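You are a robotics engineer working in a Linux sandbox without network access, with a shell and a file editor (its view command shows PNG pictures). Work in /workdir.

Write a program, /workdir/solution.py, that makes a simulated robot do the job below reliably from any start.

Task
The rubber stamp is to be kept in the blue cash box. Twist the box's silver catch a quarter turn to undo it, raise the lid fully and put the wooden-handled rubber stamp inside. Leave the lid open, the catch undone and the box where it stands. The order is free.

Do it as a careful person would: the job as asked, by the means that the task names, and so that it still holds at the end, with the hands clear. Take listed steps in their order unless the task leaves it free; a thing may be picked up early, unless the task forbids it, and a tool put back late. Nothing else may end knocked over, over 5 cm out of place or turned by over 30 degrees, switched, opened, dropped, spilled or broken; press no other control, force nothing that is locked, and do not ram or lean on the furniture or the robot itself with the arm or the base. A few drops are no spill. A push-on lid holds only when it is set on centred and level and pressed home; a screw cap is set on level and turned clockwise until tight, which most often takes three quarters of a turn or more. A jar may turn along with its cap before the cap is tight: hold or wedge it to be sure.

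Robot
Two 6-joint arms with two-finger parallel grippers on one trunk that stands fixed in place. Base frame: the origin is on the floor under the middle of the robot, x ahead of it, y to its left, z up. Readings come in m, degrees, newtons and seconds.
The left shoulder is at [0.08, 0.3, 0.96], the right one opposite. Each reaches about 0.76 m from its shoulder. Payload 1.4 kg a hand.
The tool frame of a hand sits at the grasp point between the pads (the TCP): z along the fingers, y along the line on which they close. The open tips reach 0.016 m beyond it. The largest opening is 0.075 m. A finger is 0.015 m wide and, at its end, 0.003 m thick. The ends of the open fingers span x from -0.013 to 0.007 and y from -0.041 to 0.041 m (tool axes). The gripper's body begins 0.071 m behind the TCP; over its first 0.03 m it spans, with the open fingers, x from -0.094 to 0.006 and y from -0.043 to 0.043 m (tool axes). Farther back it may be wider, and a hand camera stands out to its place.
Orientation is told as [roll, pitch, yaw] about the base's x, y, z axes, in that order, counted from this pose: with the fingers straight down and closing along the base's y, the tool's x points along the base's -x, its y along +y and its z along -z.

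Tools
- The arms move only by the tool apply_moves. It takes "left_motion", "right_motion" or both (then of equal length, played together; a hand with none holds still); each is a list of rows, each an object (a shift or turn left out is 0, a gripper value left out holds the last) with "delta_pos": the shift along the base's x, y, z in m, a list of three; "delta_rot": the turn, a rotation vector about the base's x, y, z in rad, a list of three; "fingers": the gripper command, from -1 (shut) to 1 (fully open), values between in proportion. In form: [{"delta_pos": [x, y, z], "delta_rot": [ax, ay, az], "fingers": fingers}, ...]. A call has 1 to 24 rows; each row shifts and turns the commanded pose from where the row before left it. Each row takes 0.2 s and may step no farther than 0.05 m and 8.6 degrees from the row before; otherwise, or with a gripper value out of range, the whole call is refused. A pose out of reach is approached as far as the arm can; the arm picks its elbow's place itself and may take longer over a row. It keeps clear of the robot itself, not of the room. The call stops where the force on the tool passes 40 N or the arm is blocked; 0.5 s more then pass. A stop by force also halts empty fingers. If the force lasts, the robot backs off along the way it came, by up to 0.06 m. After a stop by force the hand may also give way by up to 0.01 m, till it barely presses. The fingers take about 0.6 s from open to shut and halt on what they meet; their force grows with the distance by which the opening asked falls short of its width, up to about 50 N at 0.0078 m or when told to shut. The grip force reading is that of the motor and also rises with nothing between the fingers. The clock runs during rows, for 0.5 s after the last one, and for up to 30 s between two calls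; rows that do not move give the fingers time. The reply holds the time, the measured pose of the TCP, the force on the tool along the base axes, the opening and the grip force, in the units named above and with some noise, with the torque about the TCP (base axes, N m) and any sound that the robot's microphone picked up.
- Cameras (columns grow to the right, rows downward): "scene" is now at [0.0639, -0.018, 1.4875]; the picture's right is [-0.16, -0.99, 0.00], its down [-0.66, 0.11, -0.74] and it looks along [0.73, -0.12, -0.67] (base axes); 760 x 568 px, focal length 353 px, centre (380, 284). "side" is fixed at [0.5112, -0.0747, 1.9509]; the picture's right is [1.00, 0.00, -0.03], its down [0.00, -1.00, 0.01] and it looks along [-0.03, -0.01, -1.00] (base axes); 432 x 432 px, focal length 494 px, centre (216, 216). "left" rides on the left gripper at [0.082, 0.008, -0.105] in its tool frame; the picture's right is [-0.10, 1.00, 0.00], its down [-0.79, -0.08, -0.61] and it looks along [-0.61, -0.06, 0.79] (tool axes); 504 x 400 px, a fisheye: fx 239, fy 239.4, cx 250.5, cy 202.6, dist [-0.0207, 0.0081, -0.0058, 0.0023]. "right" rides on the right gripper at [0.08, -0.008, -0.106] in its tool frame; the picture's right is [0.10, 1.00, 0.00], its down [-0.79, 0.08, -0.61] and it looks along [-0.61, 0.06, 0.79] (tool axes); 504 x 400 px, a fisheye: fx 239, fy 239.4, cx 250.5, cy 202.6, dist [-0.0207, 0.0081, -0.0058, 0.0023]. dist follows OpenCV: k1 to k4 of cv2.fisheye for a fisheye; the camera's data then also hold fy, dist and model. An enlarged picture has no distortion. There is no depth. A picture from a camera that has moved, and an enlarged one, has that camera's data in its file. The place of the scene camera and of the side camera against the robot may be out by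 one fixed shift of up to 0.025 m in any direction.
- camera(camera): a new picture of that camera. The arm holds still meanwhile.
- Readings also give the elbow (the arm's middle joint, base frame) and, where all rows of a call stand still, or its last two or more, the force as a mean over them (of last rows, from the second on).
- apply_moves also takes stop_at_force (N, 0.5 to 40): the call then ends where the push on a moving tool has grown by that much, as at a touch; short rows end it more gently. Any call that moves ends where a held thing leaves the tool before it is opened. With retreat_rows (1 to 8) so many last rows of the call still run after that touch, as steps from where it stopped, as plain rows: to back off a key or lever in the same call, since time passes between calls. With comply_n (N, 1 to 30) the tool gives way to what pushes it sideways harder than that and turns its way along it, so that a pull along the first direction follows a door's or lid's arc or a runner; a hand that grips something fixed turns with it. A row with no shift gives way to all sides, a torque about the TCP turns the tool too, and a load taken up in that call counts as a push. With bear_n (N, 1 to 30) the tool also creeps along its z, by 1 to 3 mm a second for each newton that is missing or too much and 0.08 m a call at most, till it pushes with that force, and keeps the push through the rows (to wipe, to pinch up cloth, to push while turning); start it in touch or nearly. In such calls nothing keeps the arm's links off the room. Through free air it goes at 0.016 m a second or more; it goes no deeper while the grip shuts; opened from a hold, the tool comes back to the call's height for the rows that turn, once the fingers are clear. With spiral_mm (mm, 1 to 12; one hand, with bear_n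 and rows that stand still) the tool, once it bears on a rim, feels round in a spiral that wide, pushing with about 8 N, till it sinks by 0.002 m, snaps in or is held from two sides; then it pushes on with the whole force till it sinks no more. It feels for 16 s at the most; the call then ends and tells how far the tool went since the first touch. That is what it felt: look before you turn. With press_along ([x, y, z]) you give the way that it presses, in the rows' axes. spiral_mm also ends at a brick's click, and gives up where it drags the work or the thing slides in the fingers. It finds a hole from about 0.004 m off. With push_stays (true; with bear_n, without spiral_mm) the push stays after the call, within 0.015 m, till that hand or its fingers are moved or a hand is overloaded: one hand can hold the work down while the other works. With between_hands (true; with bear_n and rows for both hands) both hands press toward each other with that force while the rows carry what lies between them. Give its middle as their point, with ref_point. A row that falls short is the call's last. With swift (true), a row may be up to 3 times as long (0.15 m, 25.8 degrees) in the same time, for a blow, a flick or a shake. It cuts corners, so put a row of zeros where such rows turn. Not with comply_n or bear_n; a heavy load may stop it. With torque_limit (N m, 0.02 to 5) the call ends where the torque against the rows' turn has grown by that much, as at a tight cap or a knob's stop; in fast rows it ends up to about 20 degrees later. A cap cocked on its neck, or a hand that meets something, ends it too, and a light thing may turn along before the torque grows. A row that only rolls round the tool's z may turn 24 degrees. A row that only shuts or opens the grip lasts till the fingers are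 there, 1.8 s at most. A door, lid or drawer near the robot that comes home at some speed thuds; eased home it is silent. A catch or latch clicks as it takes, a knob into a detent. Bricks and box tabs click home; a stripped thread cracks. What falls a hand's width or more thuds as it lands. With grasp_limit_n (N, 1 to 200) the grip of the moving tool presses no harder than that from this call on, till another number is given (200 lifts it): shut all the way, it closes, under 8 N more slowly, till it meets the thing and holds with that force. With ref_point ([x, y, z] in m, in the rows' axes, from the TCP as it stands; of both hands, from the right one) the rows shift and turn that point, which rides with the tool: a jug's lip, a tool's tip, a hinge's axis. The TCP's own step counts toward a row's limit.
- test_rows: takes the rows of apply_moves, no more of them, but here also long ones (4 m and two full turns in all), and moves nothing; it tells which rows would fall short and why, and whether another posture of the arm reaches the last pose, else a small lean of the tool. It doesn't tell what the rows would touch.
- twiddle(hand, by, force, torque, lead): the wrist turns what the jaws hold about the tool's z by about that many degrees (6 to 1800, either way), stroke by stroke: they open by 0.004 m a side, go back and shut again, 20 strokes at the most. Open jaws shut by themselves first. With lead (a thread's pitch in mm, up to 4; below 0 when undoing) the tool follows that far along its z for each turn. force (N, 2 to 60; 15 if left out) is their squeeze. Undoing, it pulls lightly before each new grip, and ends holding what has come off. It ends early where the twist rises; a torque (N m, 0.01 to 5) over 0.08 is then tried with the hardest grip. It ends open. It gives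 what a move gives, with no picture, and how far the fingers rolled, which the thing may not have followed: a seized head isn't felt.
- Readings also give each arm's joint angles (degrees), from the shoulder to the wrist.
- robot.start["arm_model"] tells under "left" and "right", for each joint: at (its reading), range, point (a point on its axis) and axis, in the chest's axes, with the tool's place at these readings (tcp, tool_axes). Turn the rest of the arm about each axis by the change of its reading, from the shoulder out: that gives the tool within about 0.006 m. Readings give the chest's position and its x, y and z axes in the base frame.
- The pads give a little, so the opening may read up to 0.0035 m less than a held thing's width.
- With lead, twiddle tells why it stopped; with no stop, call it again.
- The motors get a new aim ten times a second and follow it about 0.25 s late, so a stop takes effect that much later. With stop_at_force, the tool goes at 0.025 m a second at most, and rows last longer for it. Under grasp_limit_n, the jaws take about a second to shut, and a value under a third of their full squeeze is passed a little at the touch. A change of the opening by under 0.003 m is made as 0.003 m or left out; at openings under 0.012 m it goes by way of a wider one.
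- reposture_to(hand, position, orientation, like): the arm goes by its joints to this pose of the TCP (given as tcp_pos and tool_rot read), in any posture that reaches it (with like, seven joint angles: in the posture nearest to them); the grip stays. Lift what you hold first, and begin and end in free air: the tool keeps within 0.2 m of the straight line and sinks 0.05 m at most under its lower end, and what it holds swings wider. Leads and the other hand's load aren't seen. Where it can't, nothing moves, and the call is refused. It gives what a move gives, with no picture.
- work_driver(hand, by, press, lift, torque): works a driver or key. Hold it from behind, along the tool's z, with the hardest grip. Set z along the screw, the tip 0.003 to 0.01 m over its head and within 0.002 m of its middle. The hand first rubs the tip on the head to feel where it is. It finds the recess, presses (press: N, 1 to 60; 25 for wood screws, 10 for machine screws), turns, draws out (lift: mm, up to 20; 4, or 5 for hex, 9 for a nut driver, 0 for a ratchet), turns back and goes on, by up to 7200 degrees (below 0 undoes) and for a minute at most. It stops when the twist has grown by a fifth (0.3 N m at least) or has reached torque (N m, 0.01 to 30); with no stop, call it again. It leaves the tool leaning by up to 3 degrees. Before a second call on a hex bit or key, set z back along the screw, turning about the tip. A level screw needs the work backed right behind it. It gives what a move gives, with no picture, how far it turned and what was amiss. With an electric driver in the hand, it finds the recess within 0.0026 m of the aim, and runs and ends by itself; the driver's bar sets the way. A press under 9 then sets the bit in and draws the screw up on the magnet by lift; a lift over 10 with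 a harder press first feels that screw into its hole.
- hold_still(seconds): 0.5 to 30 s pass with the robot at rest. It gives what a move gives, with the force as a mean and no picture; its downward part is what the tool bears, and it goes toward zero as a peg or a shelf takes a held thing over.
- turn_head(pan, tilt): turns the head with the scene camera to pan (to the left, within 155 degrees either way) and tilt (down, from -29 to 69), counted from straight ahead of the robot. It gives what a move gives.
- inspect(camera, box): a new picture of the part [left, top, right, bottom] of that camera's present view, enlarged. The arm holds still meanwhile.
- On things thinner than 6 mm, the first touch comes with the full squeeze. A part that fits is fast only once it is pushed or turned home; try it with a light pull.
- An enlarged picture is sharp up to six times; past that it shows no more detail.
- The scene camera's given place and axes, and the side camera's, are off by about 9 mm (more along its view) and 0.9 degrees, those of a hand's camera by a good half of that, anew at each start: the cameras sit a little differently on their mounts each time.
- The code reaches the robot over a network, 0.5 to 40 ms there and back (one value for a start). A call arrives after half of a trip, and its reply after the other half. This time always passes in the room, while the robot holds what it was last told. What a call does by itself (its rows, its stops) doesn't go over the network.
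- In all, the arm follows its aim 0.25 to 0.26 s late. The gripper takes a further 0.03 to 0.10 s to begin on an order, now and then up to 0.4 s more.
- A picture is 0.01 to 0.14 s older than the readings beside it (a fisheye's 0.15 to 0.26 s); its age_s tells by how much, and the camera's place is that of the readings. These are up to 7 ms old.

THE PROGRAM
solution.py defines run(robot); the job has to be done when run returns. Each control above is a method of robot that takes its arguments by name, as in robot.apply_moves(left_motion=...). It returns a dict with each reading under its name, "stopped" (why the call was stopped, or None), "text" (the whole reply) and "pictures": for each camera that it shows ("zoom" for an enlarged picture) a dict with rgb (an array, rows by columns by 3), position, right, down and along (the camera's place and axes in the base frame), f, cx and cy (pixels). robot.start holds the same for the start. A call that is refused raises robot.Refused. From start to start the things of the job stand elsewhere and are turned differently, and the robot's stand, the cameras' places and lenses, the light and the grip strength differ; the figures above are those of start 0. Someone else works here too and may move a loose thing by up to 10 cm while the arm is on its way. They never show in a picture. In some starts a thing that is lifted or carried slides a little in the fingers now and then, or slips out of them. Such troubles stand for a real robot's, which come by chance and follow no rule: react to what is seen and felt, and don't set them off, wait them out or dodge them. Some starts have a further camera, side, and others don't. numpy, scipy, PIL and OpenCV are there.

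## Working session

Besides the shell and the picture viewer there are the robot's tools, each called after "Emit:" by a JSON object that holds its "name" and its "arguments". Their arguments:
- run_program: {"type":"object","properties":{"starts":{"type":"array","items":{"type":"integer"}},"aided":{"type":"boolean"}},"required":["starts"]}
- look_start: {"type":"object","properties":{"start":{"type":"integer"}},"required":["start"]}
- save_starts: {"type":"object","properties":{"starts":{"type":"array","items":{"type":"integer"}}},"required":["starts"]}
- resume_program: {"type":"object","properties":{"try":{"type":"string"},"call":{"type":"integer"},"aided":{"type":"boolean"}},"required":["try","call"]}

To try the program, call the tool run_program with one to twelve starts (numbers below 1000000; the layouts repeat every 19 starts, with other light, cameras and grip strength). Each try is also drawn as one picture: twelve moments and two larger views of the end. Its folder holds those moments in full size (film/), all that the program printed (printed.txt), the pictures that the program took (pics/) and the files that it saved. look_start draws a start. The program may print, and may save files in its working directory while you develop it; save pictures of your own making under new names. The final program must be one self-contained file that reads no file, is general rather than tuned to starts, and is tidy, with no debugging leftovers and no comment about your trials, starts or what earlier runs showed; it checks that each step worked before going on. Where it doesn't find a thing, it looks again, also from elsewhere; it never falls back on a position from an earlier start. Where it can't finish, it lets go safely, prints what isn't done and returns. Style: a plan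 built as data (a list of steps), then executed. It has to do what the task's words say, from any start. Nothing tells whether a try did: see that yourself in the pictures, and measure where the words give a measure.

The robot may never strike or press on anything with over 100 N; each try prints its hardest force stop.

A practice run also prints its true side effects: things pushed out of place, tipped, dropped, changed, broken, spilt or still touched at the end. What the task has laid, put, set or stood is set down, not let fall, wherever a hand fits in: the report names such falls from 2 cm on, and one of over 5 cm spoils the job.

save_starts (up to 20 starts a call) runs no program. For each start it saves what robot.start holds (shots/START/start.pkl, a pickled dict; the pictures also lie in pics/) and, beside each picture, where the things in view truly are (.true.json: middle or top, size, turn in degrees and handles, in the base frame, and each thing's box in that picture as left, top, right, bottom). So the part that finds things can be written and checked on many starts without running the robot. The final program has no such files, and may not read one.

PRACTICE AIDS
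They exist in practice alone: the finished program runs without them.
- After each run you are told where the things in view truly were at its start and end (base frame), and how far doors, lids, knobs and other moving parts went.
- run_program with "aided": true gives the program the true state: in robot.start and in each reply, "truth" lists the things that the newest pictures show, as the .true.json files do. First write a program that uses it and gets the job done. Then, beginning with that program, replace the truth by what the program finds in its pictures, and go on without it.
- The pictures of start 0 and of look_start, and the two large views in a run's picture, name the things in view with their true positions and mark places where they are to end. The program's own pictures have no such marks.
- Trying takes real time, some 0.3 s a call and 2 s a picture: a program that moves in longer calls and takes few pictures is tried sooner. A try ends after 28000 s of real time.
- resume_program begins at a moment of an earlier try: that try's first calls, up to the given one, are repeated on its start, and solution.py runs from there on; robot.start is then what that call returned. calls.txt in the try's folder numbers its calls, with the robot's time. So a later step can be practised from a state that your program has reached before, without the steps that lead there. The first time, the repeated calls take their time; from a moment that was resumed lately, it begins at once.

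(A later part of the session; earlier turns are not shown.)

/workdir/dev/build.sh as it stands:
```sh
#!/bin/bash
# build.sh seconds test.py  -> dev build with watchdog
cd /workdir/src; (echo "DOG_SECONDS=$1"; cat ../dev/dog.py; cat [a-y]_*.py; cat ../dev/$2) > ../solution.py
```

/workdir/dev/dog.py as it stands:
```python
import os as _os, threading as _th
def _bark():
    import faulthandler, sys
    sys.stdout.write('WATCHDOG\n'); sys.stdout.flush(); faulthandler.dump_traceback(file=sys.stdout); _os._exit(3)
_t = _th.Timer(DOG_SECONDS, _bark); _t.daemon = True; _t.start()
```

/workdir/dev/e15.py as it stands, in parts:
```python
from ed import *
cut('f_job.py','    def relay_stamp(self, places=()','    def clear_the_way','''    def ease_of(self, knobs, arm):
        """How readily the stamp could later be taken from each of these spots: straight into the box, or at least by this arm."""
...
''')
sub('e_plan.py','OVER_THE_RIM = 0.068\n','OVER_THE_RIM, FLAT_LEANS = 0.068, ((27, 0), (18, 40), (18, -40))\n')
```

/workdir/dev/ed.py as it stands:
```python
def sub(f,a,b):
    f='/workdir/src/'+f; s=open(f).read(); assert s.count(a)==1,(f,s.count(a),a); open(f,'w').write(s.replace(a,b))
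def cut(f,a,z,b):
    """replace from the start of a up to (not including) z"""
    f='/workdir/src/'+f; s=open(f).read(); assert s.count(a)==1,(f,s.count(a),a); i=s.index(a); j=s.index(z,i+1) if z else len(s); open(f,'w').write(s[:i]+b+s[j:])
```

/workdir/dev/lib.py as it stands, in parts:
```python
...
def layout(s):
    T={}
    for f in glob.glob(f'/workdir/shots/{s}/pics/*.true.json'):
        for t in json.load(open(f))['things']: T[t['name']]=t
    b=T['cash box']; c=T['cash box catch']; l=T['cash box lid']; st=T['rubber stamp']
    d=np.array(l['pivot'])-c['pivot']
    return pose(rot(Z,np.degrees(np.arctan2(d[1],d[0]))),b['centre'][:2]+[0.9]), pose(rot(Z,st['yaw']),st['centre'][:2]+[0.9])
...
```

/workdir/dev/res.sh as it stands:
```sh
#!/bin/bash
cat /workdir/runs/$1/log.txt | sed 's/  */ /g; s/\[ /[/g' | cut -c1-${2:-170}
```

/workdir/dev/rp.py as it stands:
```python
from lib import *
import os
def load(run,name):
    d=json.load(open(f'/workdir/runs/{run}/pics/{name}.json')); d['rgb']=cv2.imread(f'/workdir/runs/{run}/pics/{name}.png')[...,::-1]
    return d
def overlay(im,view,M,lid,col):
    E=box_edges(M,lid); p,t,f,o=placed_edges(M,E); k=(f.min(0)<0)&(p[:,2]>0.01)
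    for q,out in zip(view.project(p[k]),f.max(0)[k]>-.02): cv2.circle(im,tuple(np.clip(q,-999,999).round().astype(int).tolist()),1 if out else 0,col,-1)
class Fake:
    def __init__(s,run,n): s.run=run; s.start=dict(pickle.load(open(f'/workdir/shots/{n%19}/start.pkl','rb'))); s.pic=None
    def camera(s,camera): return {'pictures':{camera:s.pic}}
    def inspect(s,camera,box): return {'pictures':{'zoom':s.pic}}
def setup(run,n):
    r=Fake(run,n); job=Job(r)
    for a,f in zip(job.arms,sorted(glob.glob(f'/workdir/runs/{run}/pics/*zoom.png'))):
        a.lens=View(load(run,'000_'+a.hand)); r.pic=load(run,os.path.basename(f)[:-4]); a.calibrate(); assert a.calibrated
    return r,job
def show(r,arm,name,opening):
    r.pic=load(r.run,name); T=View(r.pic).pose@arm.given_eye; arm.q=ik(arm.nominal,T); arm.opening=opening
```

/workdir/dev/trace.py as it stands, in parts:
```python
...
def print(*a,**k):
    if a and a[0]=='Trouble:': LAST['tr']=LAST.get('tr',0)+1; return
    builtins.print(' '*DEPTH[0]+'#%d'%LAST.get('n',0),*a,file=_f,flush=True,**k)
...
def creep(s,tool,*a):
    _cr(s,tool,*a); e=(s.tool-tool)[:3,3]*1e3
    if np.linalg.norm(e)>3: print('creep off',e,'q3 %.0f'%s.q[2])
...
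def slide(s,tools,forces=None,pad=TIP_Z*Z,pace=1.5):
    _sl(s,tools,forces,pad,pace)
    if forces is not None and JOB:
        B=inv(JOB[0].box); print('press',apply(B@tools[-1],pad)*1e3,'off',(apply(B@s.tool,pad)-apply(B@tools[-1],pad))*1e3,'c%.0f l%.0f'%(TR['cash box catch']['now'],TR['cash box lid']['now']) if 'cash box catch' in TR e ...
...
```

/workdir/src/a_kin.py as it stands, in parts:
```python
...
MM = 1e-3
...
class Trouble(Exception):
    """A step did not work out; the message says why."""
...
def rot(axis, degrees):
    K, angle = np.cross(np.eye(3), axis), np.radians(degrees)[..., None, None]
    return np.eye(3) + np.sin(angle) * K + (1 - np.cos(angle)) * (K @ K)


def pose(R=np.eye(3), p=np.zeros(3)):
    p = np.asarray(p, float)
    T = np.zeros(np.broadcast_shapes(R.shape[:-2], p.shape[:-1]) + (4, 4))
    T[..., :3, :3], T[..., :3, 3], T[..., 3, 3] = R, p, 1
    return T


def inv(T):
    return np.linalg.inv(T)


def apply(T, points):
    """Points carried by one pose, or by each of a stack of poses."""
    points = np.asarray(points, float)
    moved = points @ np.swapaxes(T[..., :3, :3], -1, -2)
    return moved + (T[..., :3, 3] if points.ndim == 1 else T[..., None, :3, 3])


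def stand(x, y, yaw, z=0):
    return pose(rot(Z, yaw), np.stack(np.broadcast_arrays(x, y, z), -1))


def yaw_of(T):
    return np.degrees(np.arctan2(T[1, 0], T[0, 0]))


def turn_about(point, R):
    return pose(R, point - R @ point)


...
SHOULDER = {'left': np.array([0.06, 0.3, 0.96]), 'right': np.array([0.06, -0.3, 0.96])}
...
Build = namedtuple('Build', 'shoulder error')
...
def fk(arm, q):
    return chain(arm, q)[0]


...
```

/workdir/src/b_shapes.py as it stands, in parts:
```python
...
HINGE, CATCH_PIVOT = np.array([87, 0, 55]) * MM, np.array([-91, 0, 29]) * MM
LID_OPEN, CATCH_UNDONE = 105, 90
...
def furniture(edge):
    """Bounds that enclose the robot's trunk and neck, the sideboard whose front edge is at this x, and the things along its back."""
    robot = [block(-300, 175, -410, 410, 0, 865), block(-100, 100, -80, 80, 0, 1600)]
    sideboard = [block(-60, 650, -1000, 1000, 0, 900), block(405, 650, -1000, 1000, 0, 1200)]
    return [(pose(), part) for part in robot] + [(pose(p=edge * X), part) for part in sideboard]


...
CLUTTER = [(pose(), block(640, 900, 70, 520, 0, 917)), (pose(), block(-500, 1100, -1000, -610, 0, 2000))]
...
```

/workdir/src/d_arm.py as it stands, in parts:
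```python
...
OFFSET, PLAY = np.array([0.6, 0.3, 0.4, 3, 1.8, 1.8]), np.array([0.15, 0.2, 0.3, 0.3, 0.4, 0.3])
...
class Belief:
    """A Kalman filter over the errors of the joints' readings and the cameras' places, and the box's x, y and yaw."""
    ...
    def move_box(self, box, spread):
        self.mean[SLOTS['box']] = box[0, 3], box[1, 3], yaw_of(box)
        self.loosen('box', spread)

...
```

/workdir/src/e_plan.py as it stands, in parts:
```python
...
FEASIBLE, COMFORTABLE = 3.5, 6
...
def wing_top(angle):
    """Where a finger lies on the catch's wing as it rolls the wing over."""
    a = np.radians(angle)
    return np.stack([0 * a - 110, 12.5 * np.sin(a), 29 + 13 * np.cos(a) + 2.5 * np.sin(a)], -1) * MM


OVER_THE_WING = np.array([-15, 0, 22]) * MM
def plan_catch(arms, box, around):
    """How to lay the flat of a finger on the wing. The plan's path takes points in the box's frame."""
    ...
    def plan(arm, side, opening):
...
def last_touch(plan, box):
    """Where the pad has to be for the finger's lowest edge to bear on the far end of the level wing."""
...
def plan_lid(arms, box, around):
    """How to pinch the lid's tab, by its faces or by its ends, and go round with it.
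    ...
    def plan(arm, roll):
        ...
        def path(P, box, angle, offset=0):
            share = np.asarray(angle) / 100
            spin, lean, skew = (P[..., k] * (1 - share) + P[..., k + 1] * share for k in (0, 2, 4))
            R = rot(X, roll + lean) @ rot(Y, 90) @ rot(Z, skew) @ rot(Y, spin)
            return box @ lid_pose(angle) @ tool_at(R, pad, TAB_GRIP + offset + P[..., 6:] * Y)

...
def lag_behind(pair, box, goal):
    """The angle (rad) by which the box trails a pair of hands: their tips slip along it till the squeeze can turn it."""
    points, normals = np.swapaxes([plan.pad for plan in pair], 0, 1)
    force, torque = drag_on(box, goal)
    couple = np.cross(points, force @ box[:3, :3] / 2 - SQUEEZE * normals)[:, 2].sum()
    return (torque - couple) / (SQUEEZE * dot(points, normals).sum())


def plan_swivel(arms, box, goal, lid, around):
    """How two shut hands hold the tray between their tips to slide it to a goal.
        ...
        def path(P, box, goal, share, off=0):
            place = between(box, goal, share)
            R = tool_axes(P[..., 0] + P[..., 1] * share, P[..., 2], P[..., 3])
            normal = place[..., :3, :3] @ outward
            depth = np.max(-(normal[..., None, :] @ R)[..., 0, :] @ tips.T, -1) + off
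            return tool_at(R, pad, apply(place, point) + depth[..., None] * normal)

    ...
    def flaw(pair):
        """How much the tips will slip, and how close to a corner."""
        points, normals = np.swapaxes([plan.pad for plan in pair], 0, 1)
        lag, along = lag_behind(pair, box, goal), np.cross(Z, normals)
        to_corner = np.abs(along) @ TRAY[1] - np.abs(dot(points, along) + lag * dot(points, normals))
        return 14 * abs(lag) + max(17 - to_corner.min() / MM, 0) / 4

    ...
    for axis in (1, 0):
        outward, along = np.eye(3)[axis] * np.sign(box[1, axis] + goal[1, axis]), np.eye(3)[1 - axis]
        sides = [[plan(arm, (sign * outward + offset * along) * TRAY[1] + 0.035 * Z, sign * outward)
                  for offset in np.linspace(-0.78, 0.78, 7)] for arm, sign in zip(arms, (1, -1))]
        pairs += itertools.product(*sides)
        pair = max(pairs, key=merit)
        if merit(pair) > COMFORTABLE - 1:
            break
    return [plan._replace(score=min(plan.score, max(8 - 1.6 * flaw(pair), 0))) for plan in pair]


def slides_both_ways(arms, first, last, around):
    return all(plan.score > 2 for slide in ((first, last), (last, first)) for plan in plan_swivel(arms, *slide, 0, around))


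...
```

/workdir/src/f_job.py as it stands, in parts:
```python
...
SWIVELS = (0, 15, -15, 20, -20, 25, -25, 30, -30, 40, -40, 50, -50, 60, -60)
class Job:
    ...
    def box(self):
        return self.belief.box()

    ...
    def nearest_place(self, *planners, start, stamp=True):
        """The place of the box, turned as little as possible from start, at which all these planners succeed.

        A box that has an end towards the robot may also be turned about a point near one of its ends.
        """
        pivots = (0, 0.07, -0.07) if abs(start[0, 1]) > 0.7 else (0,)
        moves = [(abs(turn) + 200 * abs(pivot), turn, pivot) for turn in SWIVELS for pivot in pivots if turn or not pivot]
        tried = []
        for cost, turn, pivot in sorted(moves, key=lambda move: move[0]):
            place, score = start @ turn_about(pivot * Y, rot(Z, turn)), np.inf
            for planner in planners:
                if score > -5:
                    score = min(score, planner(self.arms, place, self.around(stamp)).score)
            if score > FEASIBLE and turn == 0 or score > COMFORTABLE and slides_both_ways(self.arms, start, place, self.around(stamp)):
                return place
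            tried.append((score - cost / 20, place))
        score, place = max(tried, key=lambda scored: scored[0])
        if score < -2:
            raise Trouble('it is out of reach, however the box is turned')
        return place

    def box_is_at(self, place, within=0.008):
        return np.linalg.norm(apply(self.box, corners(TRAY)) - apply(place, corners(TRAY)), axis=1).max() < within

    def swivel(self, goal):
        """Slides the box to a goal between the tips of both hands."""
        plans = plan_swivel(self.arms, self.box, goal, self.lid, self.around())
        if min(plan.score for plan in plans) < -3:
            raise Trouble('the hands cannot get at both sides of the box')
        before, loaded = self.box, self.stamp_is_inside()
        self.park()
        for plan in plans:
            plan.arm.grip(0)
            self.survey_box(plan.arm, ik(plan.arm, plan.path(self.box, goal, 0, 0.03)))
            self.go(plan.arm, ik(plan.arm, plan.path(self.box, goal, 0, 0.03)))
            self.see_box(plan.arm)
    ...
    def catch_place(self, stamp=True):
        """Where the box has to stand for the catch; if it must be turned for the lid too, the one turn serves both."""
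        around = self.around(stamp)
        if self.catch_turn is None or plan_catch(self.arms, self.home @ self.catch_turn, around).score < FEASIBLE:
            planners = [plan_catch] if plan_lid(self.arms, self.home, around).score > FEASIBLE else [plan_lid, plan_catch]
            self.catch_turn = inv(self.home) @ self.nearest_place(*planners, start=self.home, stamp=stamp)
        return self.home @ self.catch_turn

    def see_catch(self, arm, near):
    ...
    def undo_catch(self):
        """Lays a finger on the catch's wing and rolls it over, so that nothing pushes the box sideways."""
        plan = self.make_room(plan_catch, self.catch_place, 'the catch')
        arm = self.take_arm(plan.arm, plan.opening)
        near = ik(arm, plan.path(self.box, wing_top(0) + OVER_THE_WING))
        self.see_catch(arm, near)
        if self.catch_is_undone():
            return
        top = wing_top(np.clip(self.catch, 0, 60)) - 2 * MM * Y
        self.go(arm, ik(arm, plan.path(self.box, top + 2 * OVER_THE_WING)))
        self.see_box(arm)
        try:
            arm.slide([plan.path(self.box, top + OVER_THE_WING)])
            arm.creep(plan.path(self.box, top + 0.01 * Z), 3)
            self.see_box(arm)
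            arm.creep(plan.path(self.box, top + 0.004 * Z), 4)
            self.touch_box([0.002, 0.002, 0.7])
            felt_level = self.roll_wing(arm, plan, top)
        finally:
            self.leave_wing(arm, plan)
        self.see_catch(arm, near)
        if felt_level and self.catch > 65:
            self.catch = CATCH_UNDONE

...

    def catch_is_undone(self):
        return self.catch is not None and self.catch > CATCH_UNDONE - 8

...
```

```bash
cd /workdir; ./dev/res.sh 032_start61 150 | sed -n 1,400p | grep -vE "refit_stamp|see_stamp|check_grip" | head -190
```

```text
 #16 tell_front 9.8 yaw -129 
 #16 spot_box True [728.4 104.1] -128.6 lid 0 
 #19 see_box l True 0.97 tip [-1.7 -427.6 238.6] moved [-5.1 3.1 16.5]
 #19 tell_front 28.2 yaw -128 
 #22 see_box r True 0.88 tip [518.7 2.6 198.6] moved [-9.1 11.1 -17.1]
 #22 tell_front 41.7 yaw -129 
#24 measure_box [714.9 101.7] -129.2 [array([-0.0, 0.1, -0.3, -3.5, 1.4, 0.7]), array([0.1, 0.2, 0.1, 4.4, -0.8, -0.9])] edge 0.474 11s
#26 find_stamp [596.5 -117.5 963.0] up 1.0 
 #26 nearest_place 60 [0.0 0.0] 138s
 #26 make_room the stamp 14.0 right 60 
 #34 creep off [-1.0 -1.1 -2.9] q3 89
 #39 grip 30.0
 #42 pick_stamp right score 14.0 lean [40.0 0.0] op 30.0 T[c0 l-0 box [0.706, 0.102] -129 st [0.561, -0.129, 0.979] t0] 37s
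 #55 relay_stamp T[c0 l-0 box [0.706, 0.102] -129 st [0.586, -0.272, 0.939] t0] 99s
#55 clear_the_way T[c0 l-0 box [0.706, 0.102] -129 st [0.586, -0.272, 0.939] t0] 263s
 #60 see_box l True 1.00 tip [-32.7 -141.0 192.3] moved [-1.5 4.7 -2.3]
 #63 see_box l True 0.95 tip [-123.7 -95.0 44.4] moved [-1.0 1.7 -1.3]
 #67 see_box r True 0.99 tip [175.1 -94.8 125.0] moved [-0.7 8.1 -6.6]
 #70 see_box r True 1.00 tip [117.0 -34.8 37.1] moved [-1.7 -0.7 -0.0]
 #75 both [-94.0 -92.0 38.4] [83.7 -30.0 38.3] [0.706, 0.102] -129.0
 #76 lead l 49 mm 8 deg [-3.2 -1.0 1.5 1.5 -5.2 0.1]
 #76 both [-91.0 -90.3 37.8] [83.1 -31.3 39.5] [0.705, 0.101] -121.0
 #77 lead l 53 mm 10 deg [-3.3 -0.7 0.6 2.2 -6.4 -0.0]
 #77 both [-90.4 -90.5 39.4] [83.5 -31.0 39.5] [0.705, 0.103] -113.0
 #78 lead l 57 mm 10 deg [-3.5 -1.1 1.2 1.2 -6.9 -0.3]
 #78 both [-90.0 -91.2 41.2] [83.0 -31.3 39.5] [0.706, 0.104] -105.0
 #79 lead l 56 mm 11 deg [-3.4 -0.9 0.5 1.0 -7.5 -0.3]
 #79 both [-89.1 -91.8 43.7] [83.4 -30.2 39.6] [0.707, 0.105] -95.0
 #80 lead l 54 mm 10 deg [-3.3 -0.8 0.3 -0.2 -7.3 -0.5]
 #80 both [-88.8 -93.8 45.5] [83.1 -21.2 34.1] [0.706, 0.101] -88.0
 #81 lead l 52 mm 10 deg [-3.1 -0.7 0.2 -1.3 -7.2 -0.4]
 #81 lead r 52 mm 8 deg [3.2 0.8 -0.9 0.7 5.2 0.1]
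 #81 both [-88.3 -93.8 47.3] [82.8 -10.0 33.1] [0.704, 0.096] -81.0
 #82 lead l 52 mm 10 deg [-3.1 1.0 -1.2 -1.3 -7.3 -0.1]
 #82 lead r 53 mm 9 deg [3.3 0.7 -0.5 0.3 5.3 0.5]
 #82 both [-88.3 -94.4 48.1] [83.4 -2.7 30.2] [0.704, 0.093] -75.0
 #83 both [-90.2 -95.1 45.3] [92.7 -0.4 37.4] [0.704, 0.093] -75.0
 #84 STOPPED stopped in row 8 (right hand): the force on the tool passed its limit 
 #84 lead STOP l 6 mm 1 deg [0.4 -0.7 0.0 -0.0 -0.4 0.3]
 #84 lead STOP r 7 mm 0 deg [-0.5 1.7 -4.2 2.8 0.3 -0.5]
 #84 swivel ! stopped in row 8 (right hand): the force on the tool passed its limit at 40 N (the readings are from after the stop); the commanded pose
 #89 spot_box True [709.9 93.6] -74.4 lid 0 
 #89 make_room the catch 10.9 left 75 
 #93 see_box l True 0.99 tip [-162.7 -53.4 113.9] moved [0.1 2.3 0.3]
 #94 see_catch -2.5 T[c0 l-0 box [0.704, 0.093] -75 st [0.586, -0.272, 0.939] t0] 9s
 #97 see_box l True 0.95 tip [-122.5 -14.7 124.7] moved [0.3 0.7 -1.6]
 #103 see_box l True 0.98 tip [-91.1 -11.4 86.0] moved [-0.2 0.0 -0.3]
 #108 press [-110.0 -2.0 42.0] off [0.6 -2.0 -0.2] c0 l-0 [0.704, 0.093]
 #109 lead l 52 mm 7 deg [0.1 3.2 1.8 2.4 2.7 1.1]
 #109 press [-110.0 -2.0 42.0] off [1.6 -4.4 -2.8] c0 l-0 [0.704, 0.093]
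 #110 lead l 52 mm 7 deg [0.3 3.0 1.7 2.3 3.9 1.4]
 #110 press [-110.0 1.0 42.0] off [0.2 -3.0 -2.6] c12 l-0 [0.704, 0.093]
 #111 press [-110.0 5.0 42.0] off [-1.8 3.1 -9.4] c71 l-0 [0.704, 0.093]
 #112 press [-110.0 9.0 42.0] off [-2.1 0.2 -10.2] c71 l-0 [0.704, 0.093]
 #113 lead l 47 mm 6 deg [0.5 2.5 1.5 0.4 5.4 1.9]
 #113 press [-110.0 13.0 42.0] off [-1.8 -2.8 -9.9] c72 l-0 [0.704, 0.093]
 #114 lead l 58 mm 7 deg [-0.4 4.1 0.6 2.7 4.0 1.8]
 #114 press [-107.0 14.5 31.5] off [-1.3 -7.1 0.1] c72 l-0 [0.704, 0.093]
 #118 see_box l True 0.96 tip [-165.2 -43.9 81.5] moved [-0.3 0.6 0.6]
 #119 see_catch 72.5 T[c72 l-0 box [0.704, 0.093] -75 st [0.586, -0.272, 0.939] t0] 
#119 undo_catch T[c72 l-0 box [0.704, 0.093] -75 st [0.586, -0.272, 0.939] t0] 49s
 #124 see_box l True 0.96 tip [-49.1 -158.8 174.7] moved [-0.2 -0.2 -0.7]
 #127 see_box l True 1.00 tip [-121.0 -97.8 37.3] moved [0.3 -0.5 0.8]
 #131 see_box r True 0.89 tip [87.1 -132.9 202.7] moved [1.7 -0.9 -1.2]
 #134 see_box r True 0.80 tip [122.1 -33.3 41.6] moved [-0.6 -0.6 -1.0]
 #139 both [-88.8 -92.6 32.5] [88.9 -24.1 42.1] [0.704, 0.094] -75.0
 #140 lead r 60 mm 9 deg [3.7 -1.4 0.9 -0.5 5.2 1.5]
 #140 both [-87.8 -85.1 32.7] [84.3 -32.0 30.1] [0.704, 0.094] -75.0
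 #141 lead r 60 mm 9 deg [3.6 -1.4 0.8 -0.4 5.7 1.7]
 #141 both [-88.4 -75.6 33.2] [83.9 -38.4 33.2] [0.702, 0.097] -75.0
 #142 both [-112.2 -57.0 35.9] [89.3 -44.0 31.8] [0.702, 0.097] -76.0
 #143 both [-142.6 -49.4 35.8] [105.6 -58.0 31.1] [0.702, 0.097] -76.0
 #143 swivel ! a finger has slipped off the box
 #146 spot_box True [706.7 98.5] -75.3 lid 0 
 #150 see_box l True 0.96 tip [-58.7 -144.6 165.7] moved [-0.1 0.6 -0.2]
 #153 see_box l True 1.00 tip [-122.1 -96.7 38.6] moved [-0.6 0.2 0.5]
 #157 see_box r True 0.96 tip [105.3 -144.4 182.9] moved [1.0 1.9 -1.1]
 #160 see_box r True 0.89 tip [123.5 -32.6 44.4] moved [0.4 -0.8 -0.6]
 #165 creep off [-0.9 -0.0 -3.3] q3 45
 #166 both [-88.6 -92.9 34.8] [88.8 -26.8 31.3] [0.702, 0.098] -76.0
 #167 lead r 57 mm 8 deg [3.7 -1.5 1.3 -1.2 4.1 1.5]
 #167 both [-87.8 -87.2 32.9] [84.2 -33.5 29.7] [0.702, 0.098] -76.0
 #168 lead r 56 mm 8 deg [3.7 -1.0 0.1 -0.4 4.3 1.3]
 #168 both [-88.7 -75.3 33.3] [84.0 -42.5 32.2] [0.701, 0.101] -76.0
 #169 both [-114.1 -56.2 37.4] [88.9 -45.1 28.8] [0.701, 0.101] -76.0
 #170 both [-141.5 -49.0 34.8] [104.0 -58.8 30.1] [0.701, 0.101] -76.0
 #170 swivel ! a finger has slipped off the box
 #173 spot_box True [705.7 102.1] -75.6 lid 0 
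 #177 see_box l True 0.99 tip [-36.9 -161.7 190.8] moved [-0.0 -0.2 0.2]
 #180 see_box l True 0.97 tip [-123.6 -97.2 35.5] moved [0.1 0.3 0.3]
 #184 see_box r True 0.88 tip [89.2 -150.4 214.7] moved [0.8 0.5 -0.6]
 #187 see_box r True 0.90 tip [121.4 -33.4 40.1] moved [0.1 -0.1 -0.2]
 #192 creep off [-0.9 0.3 -4.8] q3 50
 #193 both [-89.6 -91.2 36.0] [88.7 -27.5 29.1] [0.701, 0.101] -76.0
 #194 lead r 56 mm 8 deg [3.5 -1.4 0.9 -0.4 4.7 1.3]
 #194 both [-88.5 -84.5 33.6] [84.2 -32.7 32.8] [0.701, 0.101] -76.0
 #195 lead r 58 mm 9 deg [3.6 -1.3 0.9 -0.9 5.2 1.8]
 #195 both [-88.5 -76.0 33.6] [84.9 -40.8 34.6] [0.701, 0.102] -76.0
 #196 both [-116.2 -57.5 35.7] [89.5 -43.9 32.2] [0.7, 0.102] -76.0
 #197 both [-143.5 -47.8 38.7] [104.7 -59.0 27.7] [0.7, 0.102] -76.0
 #197 swivel ! a finger has slipped off the box
 #200 spot_box True [705.2 103.2] -75.9 lid 0 
 #204 see_box l True 0.96 tip [-50.7 -149.3 192.8] moved [0.2 0.3 -0.2]
 #207 see_box l True 0.91 tip [-123.8 -98.2 35.1] moved [-0.1 0.2 0.3]
 #211 see_box r True 0.88 tip [38.0 -166.6 227.8] moved [-0.1 -0.7 -1.9]
 #214 see_box r True 0.77 tip [122.4 -33.9 36.0] moved [0.6 -1.0 5.1]
 #218 both [-89.4 -89.1 35.7] [87.6 -22.7 30.0] [0.7, 0.102] -76.0
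 #219 lead r 57 mm 8 deg [3.6 -1.6 1.3 -1.2 4.4 1.6]
 #219 both [-88.4 -84.4 33.2] [83.6 -31.9 27.3] [0.7, 0.102] -76.0
 #220 lead r 60 mm 9 deg [3.6 -1.7 1.1 -0.8 5.3 1.6]
 #220 both [-89.2 -74.1 31.6] [83.1 -37.6 28.2] [0.7, 0.102] -76.0
 #221 both [-114.6 -57.0 33.8] [88.2 -43.0 28.1] [0.7, 0.103] -77.0
 #222 both [-142.0 -47.7 34.8] [104.8 -57.5 26.9] [0.7, 0.103] -77.0
 #222 swivel ! a finger has slipped off the box
 #225 spot_box True [704.7 104.8] -76.0 lid 0 
 #229 see_box l True 0.95 tip [-50.5 -140.5 168.6] moved [-0.0 -0.1 -0.1]
 #232 see_box l True 0.99 tip [-125.4 -97.2 36.9] moved [0.1 0.5 0.4]
 #236 see_box r True 0.86 tip [59.5 -148.9 202.6] moved [1.0 -1.4 -1.9]
 #239 see_box r True 0.85 tip [121.1 -34.1 44.9] moved [-0.5 -1.7 -0.2]
 #243 both [-90.2 -90.9 33.4] [87.0 -26.5 26.1] [0.7, 0.103] -77.0
 #244 lead r 55 mm 8 deg [3.5 -0.9 -0.0 -0.1 4.5 1.4]
 #244 both [-89.4 -83.9 31.7] [82.9 -33.6 29.0] [0.7, 0.103] -76.0
 #245 lead r 58 mm 8 deg [3.6 -1.1 0.4 -0.5 5.1 1.7]
 #245 both [-90.1 -74.2 31.7] [82.6 -39.0 31.0] [0.699, 0.103] -77.0
 #246 both [-114.7 -55.4 35.3] [88.5 -42.1 31.0] [0.699, 0.104] -77.0
 #247 both [-142.2 -48.7 35.7] [105.5 -57.6 26.6] [0.699, 0.104] -77.0
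 #247 swivel ! a finger has slipped off the box
 #250 spot_box True [704.6 105.8] -76.1 lid 0 
 #254 see_box l True 0.99 tip [-15.2 -159.8 195.8] moved [-0.2 -0.5 -0.0]
 #257 see_box l True 0.95 tip [-125.9 -98.2 33.5] moved [-0.6 0.1 0.5]
 #261 see_box r True 0.88 tip [43.2 -153.2 215.3] moved [1.0 -2.3 -8.3]
 #264 see_box r True 0.90 tip [123.6 -31.4 52.0] moved [0.0 -1.9 4.3]
 #267 both [-91.4 -88.5 33.3] [87.1 -23.9 22.0] [0.699, 0.104] -77.0
 #268 lead r 56 mm 8 deg [3.5 -1.5 0.8 -0.1 4.4 1.3]
 #268 both [-90.5 -80.7 31.9] [82.8 -29.6 28.2] [0.699, 0.104] -77.0
 #269 lead r 58 mm 9 deg [3.5 -1.4 0.6 -0.3 5.3 1.7]
 #269 both [-90.9 -71.4 28.2] [82.7 -36.8 29.0] [0.699, 0.104] -77.0
 #270 both [-118.4 -54.4 33.7] [87.1 -41.7 26.3] [0.699, 0.104] -77.0
 #271 both [-144.8 -47.1 31.4] [104.6 -56.7 27.6] [0.699, 0.104] -77.0
#271 swivel ! a finger has slipped off the box
 #274 spot_box True [705.0 106.9] -76.0 lid 0 
 #278 see_box l True 0.98 tip [-27.4 -162.3 191.1] moved [0.0 -0.2 0.2]
 #281 see_box l True 0.98 tip [-126.7 -96.9 33.8] moved [-0.3 0.1 1.0]
 #285 see_box r True 0.88 tip [68.3 -159.4 231.6] moved [0.9 1.0 -0.8]
 #288 see_box r True 0.88 tip [121.8 -33.2 39.9] moved [0.0 -0.0 1.8]
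 #294 creep off [1.6 0.4 4.9] q3 41
 #295 both [-90.7 -91.7 33.4] [87.6 -25.0 25.7] [0.699, 0.104] -77.0
 #296 lead r 56 mm 8 deg [3.4 -0.8 -0.7 0.2 4.9 1.3]
 #296 both [-90.1 -84.4 32.1] [83.3 -32.4 24.6] [0.699, 0.104] -77.0
 #297 lead r 59 mm 9 deg [3.5 -1.2 -0.2 -0.1 5.4 1.1]
 #297 both [-91.0 -71.2 31.4] [83.6 -38.9 26.4] [0.699, 0.104] -77.0
 #298 both [-117.2 -55.5 34.1] [88.3 -42.6 23.8] [0.699, 0.104] -77.0
 #299 both [-144.9 -47.7 33.2] [105.1 -58.1 23.0] [0.699, 0.104] -77.0
#299 swivel ! a finger has slipped off the box
 #299 ABORT
 #299 END T[c73 l-0 box [0.699, 0.104] -77 st [0.586, -0.272, 0.939] t0] 812s cpu 167s
```

```bash
cd /workdir; cat dev/lib.py; cat dev/t13.py; cat dev/t10.py; cat dev/ed.py
```

```text
import glob,json,pickle,sys
for f in sorted(glob.glob('/workdir/src/[a-y]_*.py')): exec(open(f).read())
np.set_printoptions(precision=2,suppress=True,linewidth=200)
def layout(s):
    T={}
    for f in glob.glob(f'/workdir/shots/{s}/pics/*.true.json'):
        for t in json.load(open(f))['things']: T[t['name']]=t
    b=T['cash box']; c=T['cash box catch']; l=T['cash box lid']; st=T['rubber stamp']
    d=np.array(l['pivot'])-c['pivot']
    return pose(rot(Z,np.degrees(np.arctan2(d[1],d[0]))),b['centre'][:2]+[0.9]), pose(rot(Z,st['yaw']),st['centre'][:2]+[0.9])
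ARMS=[type('A',(),dict(hand=h,shoulder=SHOULDER[h],error=np.zeros(6)))() for h in SHOULDER]
TABLE=furniture(0.468); ROOM=TABLE+CLUTTER
from rp import *
for L,turn,st in ((18,50,None),(18,50,(.535,.062)),(11,30,None),(12,30,None),(2,50,None),(14,50,None),(9,25,None),(4,20,None)):
    B,S=layout(L); G=B@stand(0,0,turn); ar=ROOM+(stamp_parts(stand(*st,0,.9)) if st else [])
    for a,b in ((B,G),(G,B)):
        pr=plan_swivel(ARMS,a,b,0,ar); print(L,turn,st,[(round(float(p.score),1),(p.pad[0]*1e3).round().astype(int).tolist()[:2]) for p in pr],'lag %.0f'%np.degrees(lag_behind(pr,a,b)))
# offline decision of clear_the_way with a head picture from a run
from rp import *
import time
def go(run,name,L,edge,dx=0,dy=0):
    B,S=layout(L); r=Fake(run,L); job=Job(r); job.belief.move_box(B,np.zeros(3)); job.stamp=S; job.box_found=True
    job.furniture=furniture(edge); v=View(load(run,name)); job.park=lambda but=None:0; job.head_view=lambda p:v
    cam=pose(p=[edge-front_edge(v,v.pose),dy,0])@v.pose; job.head_camera=lambda:cam
    job.pick_stamp=lambda p:print("  pick",p.arm.hand,round(p.score,1),p.pad,[(round(w[0],1),apply(w[3],KNOB_PAD)[:2]) for w in sys._getframe(1).f_locals["tried"]])
    job.set_stamp_down=lambda pl,h:print('  down',apply(pl(),KNOB_PAD))
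    t=time.time(); print(L,S[:2,3])
    try: job.clear_the_way()
    except Trouble as e: print('  !',e)
    print('  %.0fs'%(time.time()-t))
go('029_start31','031_zoom',12,.42)
go('029_start30','028_zoom',11,.47)
go('024_start40','017_zoom',2,.47)
go('030_start37','031_zoom',18,.476)
def sub(f,a,b):
    f='/workdir/src/'+f; s=open(f).read(); assert s.count(a)==1,(f,s.count(a),a); open(f,'w').write(s.replace(a,b))
def cut(f,a,z,b):
    """replace from the start of a up to (not including) z"""
    f='/workdir/src/'+f; s=open(f).read(); assert s.count(a)==1,(f,s.count(a),a); i=s.index(a); j=s.index(z,i+1) if z else len(s); open(f,'w').write(s[:i]+b+s[j:])
```

```bash
cd /workdir; for r in runs/028* runs/029* runs/030* runs/031* runs/032*; do echo "$r: $(./dev/res.sh $(basename $r) 60 | grep -E 'nearest_place|make_room the (catch|lid)' | sed 's/ #[0-9]* //; s/make_room the//' | tr '\n' ';')"; done; for r in runs/032_start{59,65,66,71,58}; do echo == $r; ./dev/res.sh $(basename $r) 135 | grep -E "False|!|swivel|STOP|TEXT|END|see_catch"; done
```

```text
runs/028_start10: nearest_place -0 [0.0 0.0] ; catch 7.8 left 75 ;
runs/028_start13: nearest_place 0 [0.0 0.0] ; catch 9.2 left 75 ; lid 9.2 left 27 ;
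runs/028_start38: nearest_place -0 [0.0 0.0] ; catch 12.5 right 0 ; catch 12.5 right 0 ; lid 5.1 right 75 ; lid 5.5 right 75 ;
runs/028_start42: nearest_place 20 [-11.8 -21.3] 30s; catch 7.5 left 75 92s; lid 9.4 left 27 ;
runs/029_start29: nearest_place 0 [0.0 0.0] ; catch 7.6 left 75 ; lid 9.2 left 27 ;
runs/029_start30: nearest_place 30 [0.0 0.0] 24s; catch 6.1 left 75 54s; lid 8.7 left 27 ;
runs/029_start31: nearest_place 30 [0.0 0.0] 25s;
runs/029_start34: nearest_place -0 [0.0 0.0] ; catch 9.0 left 75 ; catch 9.0 left 75 ; lid 9.1 right 27 ;
runs/030_start35: nearest_place 0 [0.0 0.0] ; catch 7.8 left 75 ; lid 9.4 left 27 ;
runs/030_start36: nearest_place 0 [0.0 0.0] ; catch 12.5 left 0 ; lid 5.7 left 75 ;
runs/030_start37: nearest_place 50 [0.0 0.0] 32s; catch 5.1 left 75 202s; lid 7.8 left 27 ;
runs/030_start50: nearest_place 30 [0.0 0.0] 30s; catch 6.4 left 75 123s; lid 9.2 left 27 ;
runs/031_start49: nearest_place 30 [0.0 0.0] 33s; catch 7.6 left 75 90s; lid 9.0 left 27 ;
runs/031_start55: nearest_place -0 [0.0 0.0] ; catch 12.5 left 0 ; lid 6.2 left 75 ;
runs/031_start56: nearest_place 50 [0.0 0.0] 36s; catch 4.2 left 75 100s; lid 9.4 left 27 ;
runs/031_start69: nearest_place 30 [0.0 0.0] 35s; catch 7.5 left 75 95s; lid 9.4 left 27 ;
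runs/032_start58: nearest_place -0 [0.0 0.0] ; catch 5.7 left 75 ; lid 9.4 left 27 ;
runs/032_start59: nearest_place 50 [0.0 0.0] 54s; catch 5.7 left 75 111s; lid 9.4 left 27 ;
runs/032_start61: nearest_place 60 [0.0 0.0] 138s; catch 10.9 left 75 ;
runs/032_start65: nearest_place 0 [0.0 0.0] ;nearest_place 25 [-7.0 29.5] 36s; catch 12.4 left 0 ; lid 9.4 right 27 ;
runs/032_start66: nearest_place 25 [0.0 0.0] 25s; catch 5.2 left 75 102s; lid 7.8 left 27 ;
runs/032_start71: nearest_place 60 [0.0 0.0] 34s; catch 7.8 left 75 123s; lid 9.4 left 27 ;
== runs/032_start59
 #88 swivel T[c0 l-0 box [0.602, 0.065] -137 st [0.729, -0.303, 0.939] t0] 107s
 #93 see_catch 5.0 T[c0 l-0 box [0.602, 0.065] -137 st [0.729, -0.303, 0.939] t0] 11s
 #116 see_catch 87.5 T[c90 l-0 box [0.602, 0.065] -137 st [0.729, -0.303, 0.939] t0] 
#172 swivel T[c90 l105 box [0.597, 0.058] 171 st [0.729, -0.303, 0.939] t0] 62s
#212 END T[c90 l105 box [0.597, 0.058] 171 st [0.583, 0.019, 0.943] t0] 599s cpu 72s
== runs/032_start65
 #54 swivel T[c0 l-0 box [0.564, -0.008] -62 st [0.782, -0.091, 0.939] t0] 97s
 #91 see_catch 0.0 T[c0 l-0 box [0.564, -0.008] -62 st [0.718, -0.293, 0.939] t0] 11s
 #113 see_catch 90.0 T[c90 l-0 box [0.564, -0.008] -62 st [0.718, -0.293, 0.939] t0] 
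 #141 swivel T[c90 l-0 box [0.57, -0.051] -85 st [0.718, -0.293, 0.939] t0] 84s
#209 END T[c90 l105 box [0.567, -0.053] -83 st [0.554, -0.053, 0.943] t0] 540s cpu 58s
== runs/032_start66
 #76 see_box r False 0.56 tip [1.8 160.9 37.9] moved [-0.0 -0.2 0.1]
 #91 swivel T[c0 l-0 box [0.588, -0.07] -140 st [0.54, 0.186, 0.939] t0] 98s
 #96 see_catch 5.0 T[c0 l-0 box [0.588, -0.07] -140 st [0.54, 0.186, 0.939] t0] 11s
 #117 see_catch 87.5 T[c90 l-0 box [0.588, -0.07] -140 st [0.54, 0.186, 0.939] t0] 
 #155 see_box r False 0.64 tip [153.1 175.2 234.3] moved [-0.0 -0.0 -0.0]
#155 swivel ! the box is not where it was seen
#185 swivel T[c90 l105 box [0.583, -0.067] -160 st [0.54, 0.186, 0.939] t0] 54s
#226 END T[c90 l105 box [0.583, -0.067] -160 st [0.564, -0.052, 0.943] t0] 683s cpu 141s
== runs/032_start71
 #41 see_box r False 0.50 tip [-21.5 163.2 32.4] moved [0.1 -0.1 0.1]
 #56 swivel T[c0 l-0 box [0.562, 0.097] -135 st [0.66, -0.282, 0.939] t0] 112s
 #61 see_catch 2.5 T[c0 l-0 box [0.562, 0.097] -135 st [0.66, -0.282, 0.939] t0] 10s
 #83 see_catch 85.0 T[c90 l-0 box [0.562, 0.097] -135 st [0.66, -0.282, 0.939] t0] 
 #122 see_box r False 0.61 tip [65.4 161.5 37.5] moved [0.2 -0.4 -0.4]
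#139 swivel T[c90 l105 box [0.563, 0.08] 163 st [0.66, -0.282, 0.939] t0] 86s
#177 END T[c90 l105 box [0.563, 0.08] 163 st [0.553, 0.064, 0.943] t0] 502s cpu 62s
== runs/032_start58
 #31 see_catch 5.0 T[c0 l-0 box [0.691, 0.129] -117 st [0.699, -0.207, 0.939] t0] 11s
 #55 see_catch 87.5 T[c90 l-0 box [0.691, 0.129] -117 st [0.699, -0.207, 0.939] t0] 8s
#148 END T[c90 l105 box [0.688, 0.125] -115 st [0.656, 0.122, 0.943] t0] 330s cpu 20s
```

```bash
cd /workdir/dev; cat > t15.py <<'E'
from lib import *
import time
def arms(errs):
    out=[]
    for h,e in zip(SHOULDER,errs):
        n=Build(SHOULDER[h],np.zeros(6)); q=np.array([0,26.4,92.3,62,0,0.]); e=np.array(e,float)
        rd,tr=fk(n,np.array([q,q+e]))[:,:3,3]
        out.append(type('A',(),dict(hand=h,shoulder=SHOULDER[h]+rd-tr,error=e))())
    return out
if __name__=='__main__':
    A=arms([[0,.1,-.3,-3.5,1.4,.7],[.1,.2,.1,4.4,-.8,-.9]]); B=stand(.7149,.1017,-129.2,.9); ar=furniture(.474)+CLUTTER
    for turn,piv in [(0,0)]+[(t,p) for t in (15,20,25,30,40) for p in (0,.07,-.07)]:
        G=B@turn_about(piv*Y,rot(Z,turn)); c=plan_catch(A,G,ar).score; l=plan_lid(A,G,ar).score; s=''
        if turn and min(c,l)>3:
            for a,b in ((B,G),(G,B)):
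                pr=plan_swivel(A,a,b,0,ar); s+=str([(round(float(p.score),1),(p.pad[0]*1e3).round().astype(int).tolist()[:2]) for p in pr])+' lag %.0f '%np.degrees(lag_behind(pr,a,b))
        print(turn,piv,'catch %.1f lid %.1f'%(c,l),s,flush=True)
E
OMP_NUM_THREADS=1 timeout 550 python3 t15.py
```

```text
0 0 catch -5.1 lid 9.3 
15 0 catch 0.7 lid 9.4 
15 0.07 catch 3.5 lid 9.4 [(-1.5, [-85, -98]), (6.8, [85, -65])] lag 3 [(-0.1, [-85, -98]), (0.4, [85, -98])] lag -12 
15 -0.07 catch -0.6 lid 9.4 
20 0 catch 5.2 lid 9.3 [(-1.5, [-85, -98]), (6.3, [85, 0])] lag -4 [(-1.1, [-85, -98]), (0.0, [85, -32])] lag -50 
20 0.07 catch 7.1 lid 9.4 [(-1.5, [-85, -98]), (6.8, [85, -65])] lag 3 [(-0.9, [-85, -98]), (0.3, [85, -98])] lag -12 
20 -0.07 catch 3.1 lid 9.3 [(-1.5, [-85, -98]), (7.1, [85, 0])] lag -2 [(0.0, [-85, -98]), (0.0, [85, -32])] lag -55 
25 0 catch 7.4 lid 9.3 [(-1.5, [-85, -98]), (6.3, [85, 0])] lag -4 [(-0.3, [-85, -98]), (0.0, [85, -32])] lag -50 
25 0.07 catch 7.7 lid 9.3 [(-1.5, [-85, -98]), (6.7, [85, -65])] lag 3 [(0.2, [-85, -98]), (0.2, [85, -98])] lag -12 
25 -0.07 catch 6.0 lid 9.4 [(-1.5, [-85, -98]), (7.1, [85, 0])] lag -2 [(0.0, [-85, -98]), (0.0, [85, -32])] lag -55 
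30 0 catch 7.8 lid 9.3 [(-1.5, [-85, -98]), (6.3, [85, 0])] lag -4 [(-2.7, [-85, -98]), (0.0, [85, -32])] lag -50 
30 0.07 catch 7.7 lid 9.3 [(-1.5, [-85, -98]), (6.6, [85, -65])] lag 3 [(0.0, [-85, -98]), (0.0, [85, -98])] lag -12 
30 -0.07 catch 7.6 lid 9.3 [(-1.5, [-85, -98]), (7.1, [85, 0])] lag -2 [(-3.1, [-85, -98]), (0.0, [85, -32])] lag -54 
40 0 catch 8.6 lid 9.1 [(-1.5, [-85, -98]), (6.3, [85, 0])] lag -4 [(-0.4, [-85, -98]), (0.0, [85, -32])] lag -50 
40 0.07 catch 9.0 lid 8.9 [(-1.5, [-85, -98]), (6.5, [85, -65])] lag 4 [(-0.4, [-85, -98]), (0.0, [85, -98])] lag -13 
40 -0.07 catch 7.8 lid 9.2 [(-1.5, [-85, -98]), (7.0, [85, 0])] lag -3 [(-0.0, [-85, -98]), (0.0, [85, -32])] lag -54 
```

```bash
cd /workdir/dev; cat > e16.py <<'E'
from ed import *
sub('e_plan.py',"min(plan.score, max(8 - 1.6 * flaw(pair), 0))","min(plan.score, 14 - 3.5 * flaw(pair))")
sub('e_plan.py',"return all(plan.score > 2 for slide","return all(plan.score > -2 for slide")
cut('f_job.py',"        pivots = (0, 0.07, -0.07) if","    def box_is_at",'''        pivots = (0, 0.07, -0.07, 0.135, -0.135) if abs(start[0, 1]) > 0.6 else (0,)
        moves = [(abs(turn) + 100 * abs(pivot), turn, pivot) for turn in SWIVELS for pivot in pivots if turn or not pivot]
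        around = self.around(stamp)

        def candidates():
            doubtful = []
            for cost, turn, pivot in sorted(moves, key=lambda move: move[0]):
                place, score = start @ turn_about(pivot * Y, rot(Z, turn)), np.inf
                for planner in planners:
                    if score > -2:
                        score = min(score, planner(self.arms, place, around).score)
                if score > (COMFORTABLE if turn else FEASIBLE):
                    yield turn, place
                elif score > -2:
                    doubtful.append((cost / 20 - score, turn, place))
            for _, turn, place in sorted(doubtful, key=lambda candidate: candidate[0]):
                yield turn, place

        for turn, place in candidates():
            if turn == 0 or slides_both_ways(self.arms, start, place, around):
                return place
        raise Trouble('it is out of reach, however the box is turned')

''')
sub('f_job.py',"if min(plan.score for plan in plans) < -3:","if min(plan.score for plan in plans) < -8:")
cut('f_job.py',"            felt_level = self.roll_wing(arm, plan, top)\n","    def catch_is_undone",'''            self.roll_wing(plan, top)
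            felt_level = self.press_wing_level(plan)
        finally:
            self.leave_wing(plan, wing_top(CATCH_UNDONE) + 2 * OVER_THE_WING)
        self.see_catch(arm, near)
        if felt_level and self.catch > 65:
            self.catch = CATCH_UNDONE

    def press(self, plan, point, along, down):
        """Presses the finger on a point in the box's frame with so many newtons, and tells where it has got to."""
        plan.arm.slide([plan.path(self.box, point)], [self.box[:3, :3] @ (along * Y - down * Z)], plan.pad)
        return apply(inv(self.box) @ plan.arm.tool, plan.pad)

    def roll_wing(self, plan, top):
        self.press(plan, top, 0, 2)
        self.press(plan, top, 0, 8)
        for ahead, along in ((3, 2), (7, 3.5), (11, 5), (15, 6)):
            _, y, z = self.press(plan, top + ahead * MM * Y, along, 8)
            if y > 0.016 or z < CATCH_PIVOT[2] + 0.002:
                break

    def press_wing_level(self, plan):
        """Comes down afresh on the wing's far end. True if the finger stops where the level wing would bear it."""
        end = last_touch(plan, self.box)
        self.leave_wing(plan, end + 0.014 * Z)
        plan.arm.creep(plan.path(self.box, end + 0.008 * Z), 3)
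        for down in (2, 8):
            _, aside, above = self.press(plan, end, 0, down) - end
            if above < -0.007:
                return False
        return above < 0.002 and aside > -0.004

    def leave_wing(self, plan, goal):
        """Lifts the finger off; if it has slipped past the wing, it first goes round the wing's end."""
        here, level = apply(inv(self.box) @ plan.arm.tool, plan.pad), wing_top(CATCH_UNDONE)
        if here[2] < level[2] - 0.008:
            here[0] = min(here[0], -0.127)
        above = np.r_[here[:2], max(here[2], level[2] + 0.014)]
        plan.arm.slide([plan.path(self.box, point) for point in (here, above, goal)])

''')
E
python3 e16.py; cat > t16.py <<'E'
from t15 import *
class J(Job):
    def __init__(s,A,B,edge): s.arms=A; s.belief=Belief(); s.belief.move_box(B,np.zeros(3)); s.furniture=furniture(edge); s.stamp=None; s.first_place=None; s.catch_turn=None; s.lid=0
def decide(A,B,edge,tag):
    j=J(A,B,edge); t=time.time()
    try:
        G=j.catch_place(False); ar=j.around(False); s=''
        if not j.box_is_at(G):
            for a,b in ((B,G),(G,B)):
                pr=plan_swivel(A,a,b,0,ar); s+=str([(round(float(p.score),1),(p.pad[0]*1e3).round().astype(int).tolist()[:2]) for p in pr]).replace(' ','')+' lag %.0f '%np.degrees(lag_behind(pr,a,b))
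        print(tag,(B[:2,3]*1e3).round(),'%.0f'%yaw_of(B),'turn %.0f'%yaw_of(inv(B)@G),((G-B)[:2,3]*1e3).round(),'c%.1f l%.1f'%(plan_catch(A,G,ar).score,plan_lid(A,G,ar).score),s,'%.0fs'%(time.time()-t),flush=True)
    except Trouble as e: print(tag,(B[:2,3]*1e3).round(),'%.0f'%yaw_of(B),'!',e,'%.0fs'%(time.time()-t),flush=True)
if __name__=='__main__':
    rng=np.random.default_rng(int(sys.argv[1]))
    for L in map(int,sys.argv[2:]):
        A=arms(rng.normal(size=(2,6))*OFFSET); B,_=layout(L); B=pose(p=np.r_[rng.normal(size=2)*.007,0])@B
        decide(A,B,{12:.42,10:.52}.get(L,.47),'L%d'%L)
E
(OMP_NUM_THREADS=1 timeout 550 python3 t16.py 1 4 4 4 1 1 2 > /tmp/a.txt &  OMP_NUM_THREADS=1 timeout 550 python3 t16.py 2 4 4 9 11 12 14 18 > /tmp/b.txt; wait); cat /tmp/a.txt /tmp/b.txt
```

```text
L4 [701. 101.] -130 turn 15 [-19. -30.] c7.0 l9.4 [(2.6,[-85,-98]),(9.0,[85,-98])] lag 0 [(2.9,[-85,-98]),(9.0,[85,-98])] lag -0  67s
L4 [705.  99.] -130 turn 15 [-19. -30.] c7.6 l9.4 [(2.6,[-85,-98]),(9.0,[85,-98])] lag 0 [(3.3,[-85,-98]),(9.0,[85,-98])] lag -0  91s
L4 [697.  97.] -130 turn 15 [-19. -30.] c7.6 l9.2 [(3.3,[-85,-98]),(9.0,[85,-98])] lag 0 [(3.3,[-85,-98]),(9.0,[85,-98])] lag -0  87s
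L1 [697. 121.] -117 turn -0 [0. 0.] c5.0 l9.4  4s
L1 [679. 131.] -117 turn -0 [-0.  0.] c6.3 l9.4  4s
L2 [580.  53.] 174 turn 50 [ 0. -0.] c7.8 l9.4 [(6.1,[44,-125]),(4.8,[0,125])] lag 9 [(9.0,[-22,-125]),(7.0,[66,125])] lag 1  45s
L4 [704.  96.] -130 turn 20 [-23. -41.] c7.5 l9.3 [(-1.1,[-85,-98]),(9.0,[85,-98])] lag 0 [(-0.4,[-85,-98]),(9.0,[85,-98])] lag -0  73s
L4 [720.  91.] -130 turn 20 [-23. -41.] c7.8 l9.4 [(-0.0,[-85,-98]),(9.0,[85,-98])] lag 0 [(-0.0,[-85,-98]),(9.0,[85,-98])] lag -0  92s
L9 [588. -54.] -161 turn 25 [0. 0.] c7.6 l9.4 [(9.0,[66,-125]),(4.8,[-22,125])] lag -1 [(9.0,[-22,-125]),(6.2,[66,125])] lag 1  29s
L11 [549. 107.] -174 turn 25 [0. 0.] c6.1 l8.7 [(9.0,[66,-125]),(8.1,[-22,125])] lag -1 [(9.0,[-44,-125]),(8.8,[44,125])] lag 1  28s
L12 [599.  92.] -167 turn 30 [0. 0.] c5.1 l9.3 [(6.1,[44,-125]),(3.7,[0,125])] lag 9 [(9.0,[-22,-125]),(6.3,[66,125])] lag 1  65s
L14 [565.  86.] 165 turn 50 [-0.  0.] c6.2 l9.0 [(9.0,[66,-125]),(7.5,[-22,125])] lag -1 [(8.9,[-22,-125]),(8.7,[66,125])] lag 1  28s
L18 [ 585. -140.] 175 turn 50 [0. 0.] c8.3 l9.4 [(6.1,[44,-125]),(3.5,[0,125])] lag 9 [(9.0,[-22,-125]),(4.7,[66,125])] lag 1  24s
```

```bash
cd /workdir/dev; ./build.sh 2400 trace.py; OMP_NUM_THREADS=1 timeout 300 python3 mock.py 6 | tail -3; tail -3 /tmp/log.txt | cut -c1-150
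```

```text
mock ok 6 65 calls 290 rows
 #84 see_catch ! the box is not where it was seen
 #84 ABORT
 #84 END T[c0 l-0 box [0.591, 0.09] 8 st [0.584, -0.161, 0.939] t0] 33s cpu 33s
```

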